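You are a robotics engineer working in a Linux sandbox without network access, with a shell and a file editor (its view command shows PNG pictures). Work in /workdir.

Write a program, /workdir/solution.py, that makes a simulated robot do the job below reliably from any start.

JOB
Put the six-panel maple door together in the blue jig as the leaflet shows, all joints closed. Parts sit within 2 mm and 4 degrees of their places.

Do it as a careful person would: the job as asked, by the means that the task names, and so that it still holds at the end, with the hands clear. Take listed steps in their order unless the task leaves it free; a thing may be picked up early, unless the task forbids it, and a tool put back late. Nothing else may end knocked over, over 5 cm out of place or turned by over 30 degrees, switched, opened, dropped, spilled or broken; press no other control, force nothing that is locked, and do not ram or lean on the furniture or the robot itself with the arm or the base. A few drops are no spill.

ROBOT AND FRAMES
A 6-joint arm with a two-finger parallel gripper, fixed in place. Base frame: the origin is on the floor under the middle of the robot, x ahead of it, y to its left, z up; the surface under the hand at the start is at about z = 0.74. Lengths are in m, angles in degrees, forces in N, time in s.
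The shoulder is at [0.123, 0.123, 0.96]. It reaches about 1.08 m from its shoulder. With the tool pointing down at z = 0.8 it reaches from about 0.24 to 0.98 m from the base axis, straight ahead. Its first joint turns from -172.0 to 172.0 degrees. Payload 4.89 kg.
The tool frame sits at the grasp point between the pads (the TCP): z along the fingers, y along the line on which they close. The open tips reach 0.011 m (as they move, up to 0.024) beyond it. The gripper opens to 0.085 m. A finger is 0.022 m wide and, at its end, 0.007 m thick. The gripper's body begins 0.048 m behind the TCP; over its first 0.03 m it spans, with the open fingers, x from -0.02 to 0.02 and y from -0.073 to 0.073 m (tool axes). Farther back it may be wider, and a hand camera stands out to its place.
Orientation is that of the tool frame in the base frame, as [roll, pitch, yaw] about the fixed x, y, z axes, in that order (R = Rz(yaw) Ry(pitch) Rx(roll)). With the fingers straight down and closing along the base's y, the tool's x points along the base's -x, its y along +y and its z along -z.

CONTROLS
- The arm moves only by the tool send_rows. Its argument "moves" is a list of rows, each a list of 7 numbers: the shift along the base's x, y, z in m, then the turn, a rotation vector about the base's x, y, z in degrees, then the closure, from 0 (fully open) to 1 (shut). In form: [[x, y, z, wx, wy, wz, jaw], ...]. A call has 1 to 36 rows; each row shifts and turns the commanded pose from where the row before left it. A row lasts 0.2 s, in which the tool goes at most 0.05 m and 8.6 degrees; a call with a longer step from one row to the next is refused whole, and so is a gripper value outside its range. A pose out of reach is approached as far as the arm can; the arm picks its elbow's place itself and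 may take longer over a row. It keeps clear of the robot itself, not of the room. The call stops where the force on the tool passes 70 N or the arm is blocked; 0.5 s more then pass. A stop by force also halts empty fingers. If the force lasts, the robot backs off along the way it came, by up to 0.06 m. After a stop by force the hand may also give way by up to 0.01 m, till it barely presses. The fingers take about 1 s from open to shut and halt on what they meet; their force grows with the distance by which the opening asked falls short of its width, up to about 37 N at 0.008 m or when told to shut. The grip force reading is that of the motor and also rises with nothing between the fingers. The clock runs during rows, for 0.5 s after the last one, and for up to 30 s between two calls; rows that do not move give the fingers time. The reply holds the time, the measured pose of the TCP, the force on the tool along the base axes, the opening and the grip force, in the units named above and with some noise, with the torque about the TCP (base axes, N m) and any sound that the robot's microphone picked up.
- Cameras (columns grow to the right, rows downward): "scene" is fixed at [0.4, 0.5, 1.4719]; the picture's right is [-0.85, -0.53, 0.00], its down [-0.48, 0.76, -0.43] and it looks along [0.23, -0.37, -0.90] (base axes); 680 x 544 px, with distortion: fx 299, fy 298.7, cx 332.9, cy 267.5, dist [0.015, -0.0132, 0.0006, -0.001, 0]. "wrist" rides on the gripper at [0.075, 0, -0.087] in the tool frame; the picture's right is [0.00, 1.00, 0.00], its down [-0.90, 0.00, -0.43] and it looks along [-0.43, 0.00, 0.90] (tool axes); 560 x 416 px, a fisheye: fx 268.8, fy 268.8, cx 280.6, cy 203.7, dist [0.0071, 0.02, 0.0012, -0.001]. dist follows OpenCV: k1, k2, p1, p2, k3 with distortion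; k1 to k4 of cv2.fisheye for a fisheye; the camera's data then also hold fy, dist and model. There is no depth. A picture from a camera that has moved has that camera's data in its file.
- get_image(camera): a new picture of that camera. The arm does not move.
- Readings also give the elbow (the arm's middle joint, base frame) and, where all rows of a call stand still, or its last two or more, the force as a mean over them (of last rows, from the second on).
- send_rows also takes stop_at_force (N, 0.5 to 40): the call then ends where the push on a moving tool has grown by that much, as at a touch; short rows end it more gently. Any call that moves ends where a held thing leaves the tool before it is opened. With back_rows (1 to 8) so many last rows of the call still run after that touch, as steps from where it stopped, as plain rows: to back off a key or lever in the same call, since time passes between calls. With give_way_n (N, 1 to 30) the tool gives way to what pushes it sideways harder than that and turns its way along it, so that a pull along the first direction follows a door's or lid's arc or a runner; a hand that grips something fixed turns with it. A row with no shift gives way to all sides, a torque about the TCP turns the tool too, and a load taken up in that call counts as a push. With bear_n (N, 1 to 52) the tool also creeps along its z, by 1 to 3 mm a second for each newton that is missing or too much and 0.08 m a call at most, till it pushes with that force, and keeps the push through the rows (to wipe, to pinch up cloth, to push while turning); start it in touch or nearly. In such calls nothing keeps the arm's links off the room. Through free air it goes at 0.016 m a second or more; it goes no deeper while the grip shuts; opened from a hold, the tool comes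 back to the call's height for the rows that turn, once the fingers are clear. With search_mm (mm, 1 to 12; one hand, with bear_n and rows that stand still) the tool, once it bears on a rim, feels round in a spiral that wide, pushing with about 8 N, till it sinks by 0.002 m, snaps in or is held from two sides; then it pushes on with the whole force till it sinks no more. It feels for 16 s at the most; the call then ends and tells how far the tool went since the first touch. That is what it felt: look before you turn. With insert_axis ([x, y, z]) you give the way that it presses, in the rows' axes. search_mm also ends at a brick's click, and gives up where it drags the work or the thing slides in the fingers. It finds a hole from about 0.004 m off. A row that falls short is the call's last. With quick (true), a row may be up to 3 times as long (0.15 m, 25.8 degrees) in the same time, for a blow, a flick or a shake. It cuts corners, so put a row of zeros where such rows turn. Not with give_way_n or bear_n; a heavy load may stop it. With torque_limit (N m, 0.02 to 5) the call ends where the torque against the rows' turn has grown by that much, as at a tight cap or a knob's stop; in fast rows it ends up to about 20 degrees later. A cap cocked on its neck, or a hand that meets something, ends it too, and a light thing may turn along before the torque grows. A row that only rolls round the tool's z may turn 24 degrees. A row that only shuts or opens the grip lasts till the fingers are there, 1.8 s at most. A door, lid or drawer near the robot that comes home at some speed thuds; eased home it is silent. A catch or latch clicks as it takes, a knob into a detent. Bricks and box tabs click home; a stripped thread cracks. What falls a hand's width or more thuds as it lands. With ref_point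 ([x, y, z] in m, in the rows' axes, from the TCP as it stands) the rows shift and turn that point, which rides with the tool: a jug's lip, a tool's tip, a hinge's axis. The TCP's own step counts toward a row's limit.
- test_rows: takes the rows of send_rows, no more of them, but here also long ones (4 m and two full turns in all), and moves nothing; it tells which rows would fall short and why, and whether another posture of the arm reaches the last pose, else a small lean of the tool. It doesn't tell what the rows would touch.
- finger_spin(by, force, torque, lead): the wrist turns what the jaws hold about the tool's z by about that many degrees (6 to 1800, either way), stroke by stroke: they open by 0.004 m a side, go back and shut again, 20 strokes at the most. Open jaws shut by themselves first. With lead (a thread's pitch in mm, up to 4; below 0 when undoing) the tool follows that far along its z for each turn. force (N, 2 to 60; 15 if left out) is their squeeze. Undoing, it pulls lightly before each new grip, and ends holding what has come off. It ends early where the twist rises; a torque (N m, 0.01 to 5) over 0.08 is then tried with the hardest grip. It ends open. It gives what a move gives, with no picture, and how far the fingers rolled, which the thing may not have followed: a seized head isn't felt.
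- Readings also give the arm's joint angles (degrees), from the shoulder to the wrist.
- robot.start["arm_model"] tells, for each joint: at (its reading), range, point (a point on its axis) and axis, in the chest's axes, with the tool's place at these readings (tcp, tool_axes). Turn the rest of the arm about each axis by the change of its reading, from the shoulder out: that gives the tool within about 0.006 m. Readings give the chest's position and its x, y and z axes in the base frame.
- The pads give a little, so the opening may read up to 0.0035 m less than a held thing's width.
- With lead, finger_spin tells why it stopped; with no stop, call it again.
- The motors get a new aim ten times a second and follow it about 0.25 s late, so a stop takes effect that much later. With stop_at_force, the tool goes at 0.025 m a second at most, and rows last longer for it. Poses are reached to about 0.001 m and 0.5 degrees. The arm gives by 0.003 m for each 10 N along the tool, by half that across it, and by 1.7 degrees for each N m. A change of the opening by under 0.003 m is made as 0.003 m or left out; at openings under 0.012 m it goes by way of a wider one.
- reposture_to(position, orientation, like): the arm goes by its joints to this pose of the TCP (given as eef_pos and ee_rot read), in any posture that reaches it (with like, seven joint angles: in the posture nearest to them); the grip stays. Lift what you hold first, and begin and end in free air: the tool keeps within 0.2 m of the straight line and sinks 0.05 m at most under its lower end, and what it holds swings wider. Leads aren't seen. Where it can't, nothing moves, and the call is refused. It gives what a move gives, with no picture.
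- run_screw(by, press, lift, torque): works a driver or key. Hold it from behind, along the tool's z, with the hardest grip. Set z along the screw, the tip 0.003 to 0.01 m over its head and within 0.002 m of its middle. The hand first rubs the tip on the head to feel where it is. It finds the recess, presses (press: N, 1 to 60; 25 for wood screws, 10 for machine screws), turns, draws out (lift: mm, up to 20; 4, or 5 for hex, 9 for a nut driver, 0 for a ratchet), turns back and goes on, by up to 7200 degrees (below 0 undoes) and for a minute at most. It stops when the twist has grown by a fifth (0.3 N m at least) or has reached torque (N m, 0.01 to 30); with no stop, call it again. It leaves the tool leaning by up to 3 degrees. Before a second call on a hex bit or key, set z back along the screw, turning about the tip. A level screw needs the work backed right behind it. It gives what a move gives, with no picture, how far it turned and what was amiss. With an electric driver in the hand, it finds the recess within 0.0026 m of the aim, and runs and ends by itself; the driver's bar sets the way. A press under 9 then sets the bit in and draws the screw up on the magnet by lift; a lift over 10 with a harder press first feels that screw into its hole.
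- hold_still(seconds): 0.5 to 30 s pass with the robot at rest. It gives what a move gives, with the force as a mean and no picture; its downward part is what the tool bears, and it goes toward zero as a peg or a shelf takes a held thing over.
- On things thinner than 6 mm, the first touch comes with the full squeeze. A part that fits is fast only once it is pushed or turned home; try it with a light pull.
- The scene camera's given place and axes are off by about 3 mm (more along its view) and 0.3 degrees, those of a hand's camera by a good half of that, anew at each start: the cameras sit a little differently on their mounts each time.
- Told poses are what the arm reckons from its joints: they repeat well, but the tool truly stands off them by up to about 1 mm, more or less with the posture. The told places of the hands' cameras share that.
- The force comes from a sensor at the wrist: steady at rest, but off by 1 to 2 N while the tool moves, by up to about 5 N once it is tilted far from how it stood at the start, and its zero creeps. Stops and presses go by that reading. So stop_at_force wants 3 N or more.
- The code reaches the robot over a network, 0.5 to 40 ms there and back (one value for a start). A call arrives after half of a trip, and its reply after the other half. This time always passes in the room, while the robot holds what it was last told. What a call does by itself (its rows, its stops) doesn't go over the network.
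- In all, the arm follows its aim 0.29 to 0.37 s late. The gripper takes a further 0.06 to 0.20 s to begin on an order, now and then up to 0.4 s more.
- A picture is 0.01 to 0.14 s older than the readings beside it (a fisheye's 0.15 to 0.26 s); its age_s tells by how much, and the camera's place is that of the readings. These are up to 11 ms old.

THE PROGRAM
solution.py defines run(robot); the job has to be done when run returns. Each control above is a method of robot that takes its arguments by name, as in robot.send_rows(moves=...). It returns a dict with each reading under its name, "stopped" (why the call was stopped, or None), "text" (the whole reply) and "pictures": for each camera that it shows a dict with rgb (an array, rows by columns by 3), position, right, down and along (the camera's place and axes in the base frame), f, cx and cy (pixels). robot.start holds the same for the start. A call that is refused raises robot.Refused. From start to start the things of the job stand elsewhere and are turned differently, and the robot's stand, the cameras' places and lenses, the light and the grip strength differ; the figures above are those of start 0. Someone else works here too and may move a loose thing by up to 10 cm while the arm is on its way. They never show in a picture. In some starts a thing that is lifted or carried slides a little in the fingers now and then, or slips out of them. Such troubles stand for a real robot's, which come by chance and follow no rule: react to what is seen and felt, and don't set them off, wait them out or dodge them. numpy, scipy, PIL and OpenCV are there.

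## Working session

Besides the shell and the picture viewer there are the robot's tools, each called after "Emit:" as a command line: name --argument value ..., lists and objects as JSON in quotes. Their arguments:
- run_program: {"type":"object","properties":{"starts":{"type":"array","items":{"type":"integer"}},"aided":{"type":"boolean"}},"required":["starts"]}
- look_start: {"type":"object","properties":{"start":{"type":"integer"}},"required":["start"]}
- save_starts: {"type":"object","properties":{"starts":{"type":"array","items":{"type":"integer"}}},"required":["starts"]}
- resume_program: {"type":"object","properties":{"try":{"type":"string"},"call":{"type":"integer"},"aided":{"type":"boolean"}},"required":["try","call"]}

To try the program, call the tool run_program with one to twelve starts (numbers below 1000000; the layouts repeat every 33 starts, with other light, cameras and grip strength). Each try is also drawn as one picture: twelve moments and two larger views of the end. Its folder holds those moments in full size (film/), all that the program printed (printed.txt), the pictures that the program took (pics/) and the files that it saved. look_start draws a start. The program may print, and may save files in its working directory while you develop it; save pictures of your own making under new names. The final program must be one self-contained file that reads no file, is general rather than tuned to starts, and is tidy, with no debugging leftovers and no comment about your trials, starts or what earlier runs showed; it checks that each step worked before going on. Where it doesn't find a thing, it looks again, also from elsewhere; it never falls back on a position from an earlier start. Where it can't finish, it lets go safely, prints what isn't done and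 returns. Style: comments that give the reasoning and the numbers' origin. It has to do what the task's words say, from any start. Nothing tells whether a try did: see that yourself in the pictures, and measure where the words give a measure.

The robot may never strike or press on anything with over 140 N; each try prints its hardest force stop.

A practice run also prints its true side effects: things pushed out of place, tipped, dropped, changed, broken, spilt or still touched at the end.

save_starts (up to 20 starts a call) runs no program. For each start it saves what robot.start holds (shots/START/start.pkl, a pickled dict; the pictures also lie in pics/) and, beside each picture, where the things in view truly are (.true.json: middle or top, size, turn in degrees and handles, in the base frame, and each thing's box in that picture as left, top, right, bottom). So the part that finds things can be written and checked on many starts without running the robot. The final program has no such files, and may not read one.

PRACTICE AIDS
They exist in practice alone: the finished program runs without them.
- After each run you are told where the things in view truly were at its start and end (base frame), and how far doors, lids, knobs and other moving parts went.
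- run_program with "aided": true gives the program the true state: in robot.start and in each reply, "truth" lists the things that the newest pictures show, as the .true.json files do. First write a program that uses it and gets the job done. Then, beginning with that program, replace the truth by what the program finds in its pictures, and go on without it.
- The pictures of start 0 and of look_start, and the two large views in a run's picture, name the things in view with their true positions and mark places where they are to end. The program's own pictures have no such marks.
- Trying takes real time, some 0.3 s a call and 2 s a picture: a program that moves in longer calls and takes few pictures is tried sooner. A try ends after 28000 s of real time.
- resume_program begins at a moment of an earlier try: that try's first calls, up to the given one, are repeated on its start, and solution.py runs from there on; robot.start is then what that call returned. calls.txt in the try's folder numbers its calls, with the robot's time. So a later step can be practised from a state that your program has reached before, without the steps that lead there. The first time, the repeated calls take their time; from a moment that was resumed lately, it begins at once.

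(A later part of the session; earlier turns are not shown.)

```bash
cd /workdir && cat src/i_job.py src/e_arm.py
```

```text
# ---------------------------------------------------------------- taking and setting down

class Handler(Planner):
    """Takes parts up and sets them down."""

    def aim_with(self, goal, point, height):
        """Moves a point that rides with the tool to a height over its goal, and corrects by the readings.

        The arm lands up to a millimetre and half a degree off its aim, but it reads its pose far better.
        """
        arm = self.arm
        arm.line(lifted(goal @ inv(point), height), still=2)
        for _ in range(2):
            error = (goal[:3, 3] - (arm.T @ point)[:3, 3]) * [1, 1, 0]
            if np.linalg.norm(error) > 0.6 * MM:
                arm.line(shift(*0.8 * error) @ arm.aim, still=2)

    def pick(self, plan):
        """Takes a resting part and lifts it clear of its neighbours."""
        arm, part, expected = self.arm, plan.part, plan.part.T

        def check(view):
            if not self.confirm(part, view):
                raise Mislaid(part)
            way, angle = apart(expected, part.T)
            if way > 6 * MM or angle > 4:
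                raise Trouble(f"a {part.shape.kind} has been moved")
        view = self.overlook(part.T[:3, 3], 0.3) if part.shape is STILE else None
        if view:            # only a look across a stile shows both its ends
            check(view)
        arm.grip(plan.opening)
        self.travel(lifted(part.T @ plan.grip, HOVER))
        check(self.look())
        arm.line(lifted(part.T @ plan.grip, 0.03), still=2)
        check(self.look())
        reached = arm.line(part.T @ plan.grip, step=0.004, still=1, stop_at_force=6)
        if reached:
            arm.grip(0)
        if not reached or not -3.5 * MM < arm.width - thickness(part.shape, plan.square) < 1.5 * MM + plan.opening / 10:
            arm.grip(plan.opening)
            arm.line(lifted(arm.aim, HOVER), step=0.015, still=2)
            raise Mislaid(part, "could not be gripped")
        # The pads centre the part and square it; along them it stays where it was.
        self.held, self.hold = part, inv(plan.square)
        self.hold[[0, 2], 3] += (inv(arm.T) @ part.T - inv(plan.grip))[[0, 2], 3]
        self.hold = turn(Y, numbers(inv(arm.T) @ part.T @ plan.grip)[4] / DEG) @ self.hold
        self.carry([lifted(arm.aim, h) for h in (0.003, 0.008, 0.015, 0.025, 0.04, HOVER)])

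    def carry(self, poses, **options):
        if not self.arm.send(poses, still=2, **options):
            raise Trouble(f"the arm was stopped: {self.arm.stopped}")

    def check_hold(self):
        """A picture in which the held part's pose in the fingers has been measured."""
        view, part = self.look(), self.held
        across = np.abs(self.hold[1, :3]) > 0.7         # the part's axis between the pads
        prior = np.r_[np.where(across, 0.3, 0.5) * MM, np.where(across, 1.5, 0.4) * DEG]
        fit = Fit([view], part.shape, part.T, prior, self.others(part), sides=True, reach=5.0)
        part.T, self.hold = fit.T, inv(view.tool) @ fit.T
        return view

    def let_go(self):
        """Opens the fingers and draws them back, along the door's plane or straight out of it."""
        arm = self.arm
        arm.grip(arm.width + 2 * RELEASE)
        self.held = None
        back = -arm.T[:3, 2] if abs(arm.T[:3, 2] @ self.jig.T[:3, 1]) > 0.3 else Z
        arm.send([shift(*back * way) @ arm.aim for way in (0.005, 0.012, 0.022, 0.035, 0.05)], still=1)

    def set_down(self, T):
        """Sets the held part down on the bench, by feel."""
        arm, part = self.arm, self.held
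        self.travel(lifted(T @ inv(self.hold), 0.04))
        self.check_hold()
        arm.line(lifted(T @ inv(self.hold), 0.015), step=0.01)
        arm.line(lifted(T @ inv(self.hold), -0.004), step=0.002, still=1, stop_at_force=5)
        part.T = T
        arm.grip(arm.width + 2 * RELEASE)
        self.held = None
        arm.line(lifted(arm.aim, HOVER), step=0.012, still=2)

    def move_over(self, part, slot, planned=()):
        """Moves a part on the bench to where it can go straight to a place. False if it can't be done."""
        plan = self.reach_for(part)
        there = self.free_place(part, plan.square, slot, planned) if plan else None
        if there is None:
            return False
        self.pick(plan)
        self.set_down(there)
        return True


# ---------------------------------------------------------------- putting the door together

class Joiner(Handler):
    def hosts(self, slot):
        """The places of the parts that guide a part into its own place."""
        if slot.shape.kind == "rail":
            return self.steps[0]
        return [rail for rail in self.steps[1] if rail.part and abs(rail.at[0, 3] - slot.at[0, 3]) < slot.shape.half[0] + 0.03]

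    def target(self, slot, view=None):
        """Where a part belongs (door's axes), going by where its hosts really stand."""
        places, errors = [], []
        for host in self.hosts(slot):
            part = host.part
            if view:
                fit = Fit([view], part.shape, part.T, spread(0.7, 0.7, 0.2, 0.2, 0.1, 0.1), self.others(part), within=0.3)
                if fit.support > 0.5:
                    part.T = fit.T
            mouth = np.array([(slot if part.shape is STILE else host).at[0, 3], 0, host.at[2, 3] + part.shape.half[2]])
            places.append(mouth[0] - slot.at[0, 3])
            errors.append(apply(inv(self.jig.T) @ part.T @ inv(host.at @ host.attitude), mouth) - mouth)
        if not places:
            return self.jig.T @ slot.at
        dx, dy, _ = np.mean(errors, 0)
        slope = np.dot(places, np.array(errors)[:, 1]) / (np.dot(places, places) + 0.01)
        return self.jig.T @ slot.at @ shift(dx, dy) @ turn(Z, slope / DEG)

    def lower(self, slot, home):
        """Lowers the held part by feel. Returns how far above its place it came to rest."""
        arm, axes = self.arm, home[:3, :3].T
        force, torque = arm.force, arm.torque       # what the sensor reads in free air

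        def height(tool):
            return (tool @ self.hold)[2, 3] - home[2, 3]

        def go(to, step, limit=5):
            return arm.line(lifted(arm.aim, to - height(arm.aim)), step=step, still=2, stop_at_force=limit)

        def way_round(catch):
            """Steps past a catch. None if it is free; else the way to shift, which is zero if nothing tells."""
            # In small steps: 6 N on one end, which takes 2.5 mm, would swivel the part in the fingers.
            for depth in (1.5, 3.5, 5.5):
                stopped = not go(max(catch - depth * MM, slot.short), 0.002, 9)
                push = axes @ (arm.force - force)
                foot = apply(arm.T @ self.hold, (0, 0, 0)) - slot.shape.half[2] * Z
                twist = axes[1] @ (arm.torque - torque + np.cross(arm.T[:3, 3] - foot, arm.force - force))
                if stopped or push[2] > 2.5 or (slot.shape is STILE and abs(twist) > 0.2):
                    # A lead-in pushes the right way. An end that lands on a flat shows by its torque.
                    way = np.sign(push) * (np.abs(push) > 1.2) * [1, 1, 0]
                    if abs(twist) > 0.08 and slot.shape.kind != "rail" and slot not in self.steps[-1]:
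                        way[0] = np.sign(twist)
                    return way
            return None

        for catch in slot.catches:
            if height(arm.aim) > catch + 3 * MM and not go(catch + 3 * MM, 0.005):
                return height(arm.T)
            for _ in range(9):
                way = way_round(catch)
                if way is None:
                    break
                if not way.any():
                    return height(arm.T)
                # Lift off first, or the host would be dragged along.
                arm.line(lifted(arm.aim, catch + 1.5 * MM - height(arm.aim)))
                arm.line(shift(*axes.T @ way * 0.6 * MM) @ arm.aim, still=1)
            else:
                return height(arm.T)
        if not slot.short:
            go(3 * MM, 0.004)
            go(-4 * MM, 0.0015, 7)      # too deep by what the arm gives, to press it home
        return height(arm.T)

    def insert(self, plan):
        """Puts the held part in its place and lets go."""
        arm, slot, part = self.arm, plan.slot, self.held
        entry = slot.catches[0]
        self.travel(lifted(self.target(slot) @ plan.attitude, entry + ABOVE) @ inv(self.hold))
        foot = shift(0, 0, -part.shape.half[2])
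        for dx, dy in ((0, 0), (0, 0), (0, 1.5), (0, -1.5), (2.5, 0), (-2.5, 0)):
            self.carry(arm.steps(arm.aim, lifted(arm.aim, (self.target(slot) - arm.aim @ self.hold)[2, 3] + entry + 0.008), 0.01))
            home = self.target(slot, self.check_hold())
            self.aim_with(home @ shift(dx * MM, dy * MM) @ foot, self.hold @ inv(plan.attitude) @ foot, entry + 0.005)
            if self.lower(slot, home) < slot.short + 1.5 * MM:
                break
        else:
            raise Trouble(f"the {slot.name} doesn't go in")
        part.T, part.fitted, slot.part, slot.attitude = home @ plan.attitude, True, part, plan.attitude
        self.let_go()

    def inspect(self, slot):
        """How far a part's top stands above its place at its two ends, seen from the robot's side."""
        part, front = slot.part, heading(self.jig.T[:3, 1])
        top = apply(self.jig.T @ slot.at, (0, 0, part.shape.half[2] / 2))
        view = self.look_at(top, [(distance, slant, front) for distance in (0.24, 0.2, 0.28) for slant in (50, 40, 60, 30)])
        fit = Fit([view], part.shape, part.T, spread(1, 0.4, 3, 0.2, 1, 0.2), self.others(part), reach=5.0)
        return fit

    def prepare(self, slot):
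        """A plan for a place. A part that can't go straight there is first moved over."""
        kind = slot.shape.kind
        if not all(p.known for p in self.loose(kind)):
            self.identify(kind)
        parts = [p for p in self.loose(kind) if p.shape is slot.shape and p.known]
        if slot.shape is STILE:
            parts = [p for p in parts if p.T[2, 2] * slot.attitudes[0][2, 2] > 0.9]
        # The farthest comes first: the fuller the jig, the less the arm can reach past it.
        for part in sorted(parts, key=lambda p: -np.linalg.norm(p.T[:3, 3] - self.arm.points[0])):
            plan = self.choose(slot, [part])
            if not plan and kind != "panel" and self.move_over(part, slot):
                plan = self.choose(slot, [part])
            if plan:
                return plan
        raise Trouble(f"no {slot.shape.name} can be taken")

    def fetch_muntins(self):
        """Brings over the muntins that the standing rails would put out of reach."""
        rails = [blocks(MIDDLE_RAIL.hull, self.jig.T @ slot.at) for slot in self.steps[1]]
        for part in self.loose("muntin"):
            if not self.choose(self.steps[3][1], [part], rails, bound=4.5):
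                self.move_over(part, self.steps[3][1], rails)

    def recover(self, trouble):
        """Gets back to empty fingers and a true idea of the bench."""
        arm, part = self.arm, getattr(trouble, "part", None)
        if self.held and arm.width < thickness(self.held.shape, inv(self.hold)) - 3.5 * MM:
            part, self.held = self.held, None
            part.T = arm.T @ self.hold
        if self.held:
            raise trouble
        if part:
            self.parts.remove(part)
            self.search(np.r_[part.T[:2, 3], self.bench])

    def keep_at(self, task, *args):
        """Does a task, starting it afresh after each mishap."""
        for _ in range(8):
            try:
                return task(*args)
            except Trouble as trouble:
                print(f"{trouble}; trying again")
                self.recover(trouble)
        raise Trouble("too many mishaps")

    def put_in(self, slot):
        if self.missing():
            self.search()
        if not slot.part:
            plan = self.prepare(slot)
            self.pick(plan)
            self.insert(plan)
        self.inspect(slot)


# ---------------------------------------------------------------- the arm

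OPEN = 0.0853
# The wrist camera in the tool frame, as the robot's description gives it.
CAMERA = pose(np.array([[0, 1, 0], [-0.9028, 0, -0.43], [-0.43, 0, 0.9028]]).T, (0.075, 0, -0.087))


class Trouble(Exception):
    """A step did not work; the text says why."""


class Arm:
    """The robot's moves and readings, with a model of its joints to plan them."""

    def __init__(self, robot):
        self.robot = robot
        start, model = robot.start, robot.start["arm_model"]
        chest = shift(*start["chest position"])
        self.joints = [i for i, axis in enumerate(model["axis"]) if any(axis)]
        self.axes = unit(np.array(model["axis"])[self.joints])
        self.points = apply(chest, np.array(model["point"])[self.joints])
        self.home = np.array(model["at"])[self.joints] * DEG
        self.limits = np.array(model["range"])[self.joints] * DEG
        self.home_tool = chest @ pose(Rotation.from_matrix(np.array(model["tool_axes"]).T).as_matrix(), model["tcp"])
        self.cross = np.cross(np.eye(3), self.axes[:, None])
        self.jaw = 0.0
        self.read(start)
        self.aim = self.T           # the pose that the rows so far add up to

    def read(self, reply):
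        self.T = pose(Rotation.from_euler("xyz", reply["ee_rot"], degrees=True).as_matrix(), reply["eef_pos"])
        self.q = np.array(reply["joint angles"])[self.joints] * DEG
        self.force = np.array(reply.get("mean force") or reply["ft_force"])
        self.torque = np.array(reply["torque"])
        self.width, self.stopped, self.reply = reply["gripper_width"], reply["stopped"], reply

    def chain(self, q):
        """The tool's pose, and each joint's point and axis, at the joint angles q."""
        angle = (q - self.home)[:, None, None]
        turns = np.eye(3) + np.sin(angle) * self.cross + (1 - np.cos(angle)) * self.cross @ self.cross
        R, t, points, axes = np.eye(3), np.zeros(3), [], []
        for step, point, axis in zip(turns, self.points, self.axes):
            points.append(R @ point + t)
            axes.append(R @ axis)
            R = R @ step
            t = points[-1] - R @ point
        return pose(R, t) @ self.home_tool, np.array(points), np.array(axes)

    def solve(self, T):
        """Joint angles for a tool pose in the arm's present kind of posture, or None."""
        q = self.home.copy()
        q[0] += (heading(T[:3, 3] - self.points[0]) - heading(self.home_tool[:3, 3] - self.points[0])) * DEG
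        x = self.chain(q)[0][:3, :3].T @ T[:3, :3]
        q[5] += np.arctan2(x[1, 0] - x[0, 1], x[0, 0] + x[1, 1])
        for _ in range(25):
            tool, points, axes = self.chain(q)
            error = np.r_[T[:3, 3] - tool[:3, 3], Rotation.from_matrix(T[:3, :3] @ tool[:3, :3].T).as_rotvec()]
            if np.abs(error).max() < 2e-5:
                q[5] = (q[5] + np.pi) % (2 * np.pi) - np.pi
                # Stay off the stops, off the straight elbow and off the wrist's dead point.
                inside = (np.abs(q - self.limits.mean(1)) < np.ptp(self.limits, axis=1) / 2 - 4 * DEG).all()
                return q if inside and q[2] > 14 * DEG and np.sin(q[4]) > 0.25 else None
            J = np.c_[np.cross(axes, tool[:3, 3] - points), axes].T
            step = np.linalg.solve(J.T @ J + 1e-5 * np.eye(6), J.T @ error)
            q += step * min(1, 0.4 / np.abs(step).max())
            q[2] = max(q[2], 5 * DEG)
        return None

    def links(self, q):
        """Blocks round the forearm and the wrist's three housings, which are 80 mm thick."""
        tool, points, axes = self.chain(q)
        wrist = tool[:3, 3] - 0.242 * tool[:3, 2]       # where the last two axes meet
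        rows = []
        for a, b, across, past in ((points[2], points[3], axes[3], 0.045), (points[3], points[4], axes[4], 0.05),
                                   (points[4], wrist, axes[3], 0.055), (wrist, wrist + 0.03 * tool[:3, 2], axes[4], 0.05)):
            along = unit(b - a)
            across = unit(np.cross(along, across))
            rows.append(np.r_[(a + b) / 2, np.linalg.norm(b - a) / 2 + past, 0.044, 0.044,
                              along, across, np.cross(along, across)])
        return np.array(rows)

    def send(self, poses, still=0, **options):
        """One row to each pose, then rows at rest. False if the robot stopped the move."""
        rows = []
        for T in [*poses, *[poses[-1] if poses else self.aim] * still]:
            twist = Rotation.from_matrix(T[:3, :3] @ self.aim[:3, :3].T).as_rotvec(degrees=True)
            rows.append([float(v) for v in (*(T[:3, 3] - self.aim[:3, 3]), *twist, self.jaw)])
            self.aim = T
        for first in range(0, len(rows), 36):
            self.read(self.robot.send_rows(moves=rows[first:first + 36], **options))
            if self.stopped:
                self.aim = self.T
                return False
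        return True

    def steps(self, start, goal, step):
        """Poses along the straight way, at most `step` apart (turns: as if on a lever of 0.15 m)."""
        way, angle = apart(start, goal)
        count = int(max(way / step, angle / min(6.0, step * 400)) + 0.999) or 1
        return [between(start, goal, (i + 1) / count) for i in range(count)]

    def line(self, goal, step=0.03, **options):
        return self.send(self.steps(self.aim, goal, step), **options)

    def settle(self):
        """In free air, takes out what the robot's running sum of the rows has drifted from ours."""
        way, angle = apart(self.T, self.aim)
        # Poses are reached on a grid of about 1 mm and half a degree; less than that is no drift.
        if way > 0.95 * MM or angle > 0.5:
            goal, self.aim = self.aim, self.T
            self.line(goal, still=2)

    def swing(self, stations):
        """Joint angles row by row along straight lines in joint space, easing in and out of each."""
        rows = []
        for a, b in zip(stations, stations[1:]):
            rough = [self.chain(a + (b - a) * s)[0] for s in np.linspace(0, 1, 5)]
            way, angle = np.max([apart(A, B) for A, B in zip(rough, rough[1:])], 0) * 4
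            # The easing's peak speed is 1.5 times the mean; a row may go 50 mm and 8.6 degrees.
            count = int(1.5 * max(way / 0.046, angle / 8.0)) + 1
            rows += [a + (b - a) * s * s * (3 - 2 * s) for s in np.arange(1, count + 1) / count]
        return rows

    def grip(self, opening):
        self.jaw = float(np.clip(1 - opening / OPEN, 0, 1))
        self.send([], still=1)
```

```bash
cd /workdir && cat src/c_view.py src/d_fit.py src/f_cell.py
```

```text
# ---------------------------------------------------------------- pictures

class View:
    """One picture with its camera. `told` is the camera's pose as the robot gives it."""

    def __init__(self, picture):
        self.rgb = np.asarray(picture["rgb"], np.float32)
        u, _, vt = np.linalg.svd(np.stack([picture[k] for k in ("right", "down", "along")], 1))
        self.told = pose(u @ vt, picture["position"])
        self.T = self.told
        self.f = np.array([picture["f"], picture.get("fy", picture["f"])])
        self.centre = np.array([picture["cx"], picture["cy"]])
        self.dist = np.asarray(picture["dist"], float)
        self.fisheye = picture["model"] == "fisheye"
        self.smooth = cv2.GaussianBlur(self.rgb, (0, 0), 0.6)
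        self.valid = np.ones(self.rgb.shape[:2], np.uint8)
        self.valid[:3] = self.valid[-3:] = self.valid[:, :3] = self.valid[:, -3:] = 0
        if self.fisheye:
            v, u = np.indices(self.valid.shape)
            # The lens's image circle ends about 1.07 focal lengths from the centre.
            self.valid[np.hypot(u - self.centre[0], v - self.centre[1]) > 1.04 * self.f[0]] = 0

    @property
    def eye(self):
        return self.T[:3, 3]

    def middle(self, height):
        """Where the middle of the picture's unhidden part meets a height."""
        ray = (self.T @ turn(X, 12))[:3, 2]
        return (self.eye + ray * (height - self.eye[2]) / min(ray[2], -0.5))[:2]

    def project(self, points):
        c = (points - self.eye) @ self.T[:3, :3]
        k = self.dist
        if self.fisheye:
            r = np.maximum(np.hypot(c[..., 0], c[..., 1]), 1e-9)
            t = np.minimum(np.arctan2(r, c[..., 2]), 1.5)
            t2 = t * t
            bent = t * (1 + t2 * (k[0] + t2 * (k[1] + t2 * (k[2] + t2 * k[3]))))
            return c[..., :2] * (bent / r)[..., None] * self.f + self.centre
        x, y = (np.clip(c[..., i] / np.maximum(c[..., 2], 1e-3), -1.7, 1.7) for i in (0, 1))
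        r2 = x * x + y * y
        q = 1 + r2 * (k[0] + r2 * (k[1] + r2 * k[4]))
        return np.stack([x * q + 2 * k[2] * x * y + k[3] * (r2 + 2 * x * x),
                         y * q + 2 * k[3] * x * y + k[2] * (r2 + 2 * y * y)], -1) * self.f + self.centre

    def shows(self, uv):
        return sample(self.valid, uv, cv2.INTER_NEAREST) > 0


def sample(image, uv, mode=cv2.INTER_LINEAR):
    """The image's values at pixel places of any array shape; zero outside."""
    flat = np.asarray(uv, np.float32).reshape(-1, 2)
    padded = np.zeros((len(flat) // 1000 * 1000 + 1000, 2), np.float32)   # remap limits a side's length
    padded[:len(flat)] = flat
    out = cv2.remap(image, padded.reshape(-1, 1000, 2), None, mode)
    return out.reshape((-1,) + image.shape[2:])[:len(flat)].reshape(uv.shape[:-1] + image.shape[2:])


# ---------------------------------------------------------------- fitting shapes to pictures

class Outline:
    """The edge points of a shape that a view should show, and where."""

    def __init__(self, view, shape, T, others=(), sides=False, within=9.0):
        R = T[:3, :3]
        points = apply(T, shape.points)
        to_eye = unit(view.eye - points)
        n1, n2 = shape.n1 @ R.T, shape.n2 @ R.T
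        c1, c2 = (n1 * to_eye).sum(1), (n2 * to_eye).sum(1)
        # The light comes from above: an upward face is brighter than whatever lies past its edge.
        lit1, lit2 = (n1[:, 2] > 0.75) & (c1 > 0.2), (n2[:, 2] > 0.75) & (c2 > 0.2)
        lit = lit1 | lit2
        outward = np.where((lit1 | (~lit & (c1 > c2)))[:, None], n2, n1)
        keep = lit.copy()
        if sides:       # an upright face shows its edge only against the background
            keep |= (np.maximum(c1, c2) > 0.12) & (np.minimum(c1, c2) < 0.03)
        uv = view.project(points)
        keep &= view.shows(uv) & (np.linalg.norm(view.eye - points, axis=1) < within)
        for solid, where in [(shape, T), *others]:
            if keep.any():
                keep[keep] = ~solid.hides(where, view.eye, points[keep])
        self.view, self.colour = view, shape.colour
        self.points, self.uv, self.lit = shape.points[keep], uv[keep], lit[keep]
        self.direction = np.abs(shape.along[keep]).argmax(1)
        self.tangent = unit(view.project(points[keep] + 1e-4 * shape.along[keep] @ R.T) - self.uv)
        self.normal = self.tangent[:, ::-1] * [-1, 1]
        side = ((view.project(points[keep] + 1e-4 * outward[keep]) - self.uv) * self.normal).sum(1)
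        self.normal *= np.where(side < 0, -1, 1)[:, None]

    def contrast(self, step):
        """How much like this outline's edges a colour step from inside to outside is."""
        lit = self.lit.reshape((-1,) + (1,) * (step.ndim - 2))
        return np.where(lit, step @ (self.colour + 0.12), 0.8 * np.linalg.norm(step, axis=-1))

    def measure(self, reach):
        """Looks for each edge up to `reach` pixels to either side. Sets `found` and `offset`."""
        s = span(reach + 1, 0.25)
        grid = (self.uv[:, None, None] + s[:, None, None] * self.normal[:, None, None]
                + np.array([-1.0, 0, 1.0])[:, None] * self.tangent[:, None, None])
        profile = sample(self.view.smooth, grid, cv2.INTER_CUBIC).mean(2)
        slope, s = self.contrast(profile[:, :-4] - profile[:, 4:]), s[2:-2]
        peak = (slope[:, 2:-2] >= slope[:, 1:-3]) & (slope[:, 2:-2] > slope[:, 3:-1])
        k = np.argmax(np.where(peak, slope[:, 2:-2], 0) * np.exp(-0.5 * (s[2:-2] / reach) ** 2), 1) + 2
        rows = np.arange(len(k))
        a, b, c = slope[rows, k - 2], slope[rows, k], slope[rows, k + 2]
        self.found = peak[rows, k - 2] & (b > 3.0)
        self.weight = np.clip(b / 12, 0.1, 1) * self.found
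        self.offset = s[k] + np.clip(0.25 * (a - c) / np.minimum(a - 2 * b + c, -1e-6), -0.5, 0.5)
        self.offset -= 0.2 * self.lit       # blur makes a bright face look that much larger

    def misfit(self, T):
        """Pixels from each measured edge to where the shape at T has it."""
        return ((self.view.project(apply(T, self.points)) - self.uv) * self.normal).sum(1) - self.offset


class Fit:
    """A shape's pose, refined on its edges in some views.

    `prior` holds the six standard deviations of the first guess, in the shape's own axes.
    `support` is the share of expected edges that were seen in place, for the worse edge direction;
    `sigma` is what is left of the prior.
    """

    def __init__(self, views, shape, T, prior, others=(), sides=False, reach=3.0, within=9.0):
        v = np.zeros(6)
        for r in (reach, min(reach, 2.0), 1.25):
            lines = [Outline(view, shape, T @ motion(v), others, sides, within) for view in views]
            lines = [line for line in lines if len(line.uv)]
            if not lines:
                self.T, self.support, self.count, self.sigma = T, 0.0, 0, prior
                return
            for line in lines:
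                line.measure(r)
            weight = np.concatenate([line.weight for line in lines])

            def misfit(v):
                return np.concatenate([line.misfit(T @ motion(v)) for line in lines])
            v, covariance = least_squares(misfit, weight, v, prior, r)
        self.T, self.sigma = T @ motion(v), np.sqrt(np.diag(covariance))
        good = (weight > 0) & (np.abs(misfit(v)) < 0.9)
        direction = np.concatenate([line.direction for line in lines])
        shares = [good[direction == a].mean() for a in range(3) if (direction == a).sum() >= 5]
        self.support, self.count = min(shares, default=0.0), int(good.sum())


def least_squares(misfit, weight, v, prior, reach):
    """Gauss-Newton steps that give little weight to edges far off. Returns v and its covariance."""
    r = misfit(v)
    J = np.stack([(misfit(v + 1e-5 * e) - r) / 1e-5 for e in np.eye(len(v))], 1)
    for scale in (0.7, 0.5, 0.35, 0.3, 0.3):
        # Half a pixel for each point: neighbours' errors aren't independent.
        w = weight / (1 + (r / (scale * reach)) ** 2) ** 2 / 0.5 ** 2
        H = J.T @ (J * w[:, None]) + np.diag(prior ** -2.0)
        step = -np.linalg.solve(H, J.T @ (w * r) + v / prior ** 2)
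        v, r = v + step, r + J @ step
    return v, np.linalg.inv(H)


def best_shift(view, shape, T, ranges, others=(), sides=False):
    """Tries a grid of motions of the shape ({which of the six: values}); returns the best pose."""
    line = Outline(view, shape, T, others, sides)
    if len(line.uv) < 8:
        return T
    grid = np.zeros((int(np.prod([len(r) for r in ranges.values()])), 6))
    grid[:, list(ranges)] = list(itertools.product(*ranges.values()))
    share = 1 / np.sqrt(np.bincount(line.direction, minlength=3)[line.direction])
    scores = []
    for part in np.array_split(grid, len(grid) * len(line.uv) // 200000 + 1):
        moved = np.einsum("mij,nj->nmi", Rotation.from_rotvec(part[:, 3:]).as_matrix(), line.points) + part[:, :3]
        uv = view.project(apply(T, moved))
        out = 1.5 * line.normal[:, None]
        contrast = line.contrast(sample(view.smooth, uv - out) - sample(view.smooth, uv + out))
        scores.append(share @ (np.tanh(contrast / 30) * view.shows(uv)))
    return T @ motion(grid[np.argmax(np.concatenate(scores))])


def find_rectangles(view, height, length, width, colour, near, radius, least):
    """Level rectangles of a material at a height, within `radius` of `near`: (score, pose), best first.

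    The picture is laid flat onto that height. A place scores by the least of the colour steps over
    the rectangle's sides, so a piece of something longer or wider doesn't count.
    """
    cell = min(2.0 * MM, width / 4)
    axis = span(np.hypot(radius + length / 2, width / 2) + 0.01, cell)
    gx, gy = np.meshgrid(axis, axis)
    points = np.stack([gx + near[0], gy + near[1], np.full_like(gx, height)], -1)
    uv = view.project(points)
    seen = (view.shows(uv) & (unit(view.eye - points)[..., 2] > 0.45)).astype(np.float32)
    flat = np.dstack([sample(view.smooth @ colour, uv) * seen, seen])
    # In the turned picture half the length is a whole number of cells, and so is half the width.
    a, b = 2 * int(np.clip(round(length / 0.01), 8, 32)), int(round(width / 2 / cell))
    step = np.array([length / 2 / a, width / 2 / b])
    inner = (radius / step).astype(int)
    middle = inner + [a + 2, b + 2]
    hits = []
    for angle in np.linspace(0, 180, int(length / cell * 0.6) + 1, endpoint=False):
        M = turn(Z, angle)[:2, :2] * step / cell
        level = cv2.warpAffine(flat, np.c_[M, len(axis) // 2 - M @ middle], tuple(2 * middle + 1),
                               flags=cv2.WARP_INVERSE_MAP | cv2.INTER_LINEAR)
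        steps = []
        for box, sides in (((int(a * 0.8) | 1, 1), [(x * a // 2, y * b, 0, 2 * y) for x in (-1, 1) for y in (-1, 1)]),
                           ((1, int(b * 1.4) | 1), [(x * a, 0, 2 * x, 0) for x in (-1, 1)])):
            mean = cv2.blur(level, box)
            mean = np.where(mean[..., 1] > 0.5, mean[..., 0] / np.maximum(mean[..., 1], 0.5), np.float32("nan"))
            for x, y, dx, dy in sides:
                inside, outside = (mean[b + 2 + y + k * dy:, a + 2 + x + k * dx:][:2 * inner[1] + 1, :2 * inner[0] + 1]
                                   for k in (-1, 1))
                steps.append(inside - outside)
        score = np.fmax(np.min(steps, 0) + 0.05 * sum(steps), 0)
        for j, i in zip(*np.nonzero((score > least) & (score == cv2.dilate(score, np.ones((5, 9)))))):
            at = (np.array([i, j]) - inner) * step
            hits.append((float(score[j, i]), shift(near[0], near[1], height) @ turn(Z, angle) @ shift(*at)))
    found = []
    for score, T in sorted(hits, key=lambda hit: -hit[0]):
        if all(np.linalg.norm(T[:3, 3] - other[:3, 3]) > max(width, 0.015) for _, other in found):
            found.append((score, T))
    return found


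# ---------------------------------------------------------------- the arm among the things on the bench

class Part:
    def __init__(self, shape, T):
        self.shape, self.T = shape, T
        self.fitted = False                         # it is in its place in the door
        self.known = shape.kind in ("muntin", "panel")      # it is clear which faces are grooved
        self.grooved = [None, None]                 # what its two narrow faces have shown

    def blocks(self, T=None):
        return blocks(self.shape.hull, self.T if T is None else T)


class Cell:
    """What is known of the bench, and the looks and free moves that rest on it."""

    def __init__(self, robot):
        self.arm = Arm(robot)
        self.bench = 0.74           # the task's figure, refined on the jig
        self.mount = np.eye(4)      # the wrist camera's true pose in its told one
        self.jig = None
        self.parts, self.keep_off = [], []
        self.held, self.hold = None, None       # the part in the fingers, and its pose in the tool frame

    def look(self):
        """A wrist picture with the gripper masked out. The arm must have come to rest."""
        view = View(self.arm.robot.get_image(camera="wrist")["pictures"]["wrist"])
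        view.T, view.tool = view.told @ self.mount, view.told @ inv(CAMERA)
        hand = np.zeros(view.valid.shape, np.uint8)
        for points in hand_outline(self.arm.width):
            cv2.fillConvexPoly(hand, cv2.convexHull(view.project(apply(view.tool, points)).astype(np.int32)), 1)
        view.valid[cv2.dilate(hand, np.ones((9, 9))) > 0] = 0
        if self.held:
            self.held.T = view.tool @ self.hold
        return view

    def others(self, part):
        """Shapes and poses of what may hide a part."""
        return [(p.shape, p.T) for p in [*self.parts, self.jig] if p and p is not part]

    def slab(self):
        """A block for the bench, larger than the arm's reach."""
        return blocks([(0.3, 1.5), (-1.0, 1.2), (0, self.bench)], np.eye(4))

    def obstacles(self, *without):
        """Blocks round everything but the load: first the bench, then what stands on it."""
        return np.vstack([self.slab(), *self.keep_off, *[p.blocks() for p in [*self.parts, self.jig]
                                                         if p and p is not self.held and p not in without]])

    def body(self, q, T=None, width=None, load=True):
        """Blocks of the arm and the hand, and of what it holds."""
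        T = self.arm.chain(q)[0] if T is None else T
        rows = [self.arm.links(q), blocks(hand_boxes(self.arm.width if width is None else width), T)]
        return np.vstack(rows + [self.held.blocks(T @ self.hold)] if load and self.held else rows)

    def room(self, T, width=None, things=None, load=True):
        """The gap that arm, hand and load would have at a tool pose; far below zero if out of reach."""
        q = self.arm.solve(T)
        return -1.0 if q is None else clearance(self.body(q, T, width, load), self.obstacles() if things is None else things)

    def raised(self, T, up, back):
        """Joint angles for a pose moved up and toward the arm's foot, farther back if out of reach."""
        inward = unit((self.arm.points[0] - T[:3, 3]) * [1, 1, 0])
        for more in np.arange(0, 0.2, 0.02):
            q = self.arm.solve(shift(*(up * Z + (back + more) * inward)) @ T)
            if q is not None:
                return q
        return None

    def route(self, goal):
        """Rows of joint angles to a pose that keep clear of everything, or None."""
        arm, things = self.arm, self.obstacles()
        first, last = self.raised(arm.T, 0, 0), arm.solve(goal)
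        if first is None or last is None:
            return None
        ends = [(T, clearance(self.body(q), things) - 2 * MM) for T, q in ((arm.T, first), (goal, last))]

        def free(a, b):
            for q in arm.swing([a, (a + b) / 2, b]):
                T = arm.chain(q)[0]
                # 25 mm on the way covers the arm's lag; near the ends, what the ends themselves have.
                need = min(0.025, *(gap + 0.15 * apart(T, end)[0] for end, gap in ends))
                if clearance(self.body(q, T), things, 0.03) < need:
                    return False
            return True
        if free(first, last):
            return arm.swing([first, last])
        detours = [(0, 0), (0.05, 0), (0.1, 0), (0.05, 0.1), (0.17, 0), (0.12, 0.12), (0, 0.1), (0.25, 0.05), (0.2, 0.22)]
        vias = [[q for q in (self.raised(T, *d) for d in detours) if q is not None and free(end, q)]
                for T, end in ((arm.T, first), (goal, last))]
        for i, j in sorted(itertools.product(*(range(len(v)) for v in vias)), key=sum):
            if free(vias[0][i], vias[1][j]):
                return arm.swing([first, vias[0][i], vias[1][j], last])
        return None

    def travel(self, goal):
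        """Takes the tool through free air to a pose and lets it come to rest."""
        rows = self.route(goal)
        if rows is None:
            raise Trouble("no free way for the arm")
        if not self.arm.send([self.arm.chain(q)[0] for q in rows], still=2):
            raise Trouble(f"the arm was stopped: {self.arm.stopped}")
        self.arm.settle()

    def calibrate(self, views):
        """Fits the jig's pose and the camera's mount together: only the true mount suits all the views."""
        v, start = np.zeros(12), self.jig.T
        # The task gives the mount to about 2 mm and 0.2 degrees; the jig is flat on the bench.
        prior = np.r_[spread(2, 2, 2, 0.25, 0.25, 0.25), spread(5, 5, 1, 0.05, 0.05, 1)]

        def set_up(v):
            self.mount, self.jig.T = motion(v[:6]), start @ motion(v[6:])
            for view in views:
                view.T = view.told @ self.mount
        for reach in (6, 4, 2.5, 1.5, 1.25):
            lines = [Outline(view, JIG, self.jig.T, self.others(self.jig), within=0.33) for view in views]
            for line in lines:
                line.measure(reach)

            def misfit(v):
                set_up(v)
                return np.concatenate([line.misfit(self.jig.T) for line in lines])
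            v, _ = least_squares(misfit, np.concatenate([line.weight for line in lines]), v, prior, reach)
            set_up(v)
        self.bench = self.jig.T[2, 3]
```

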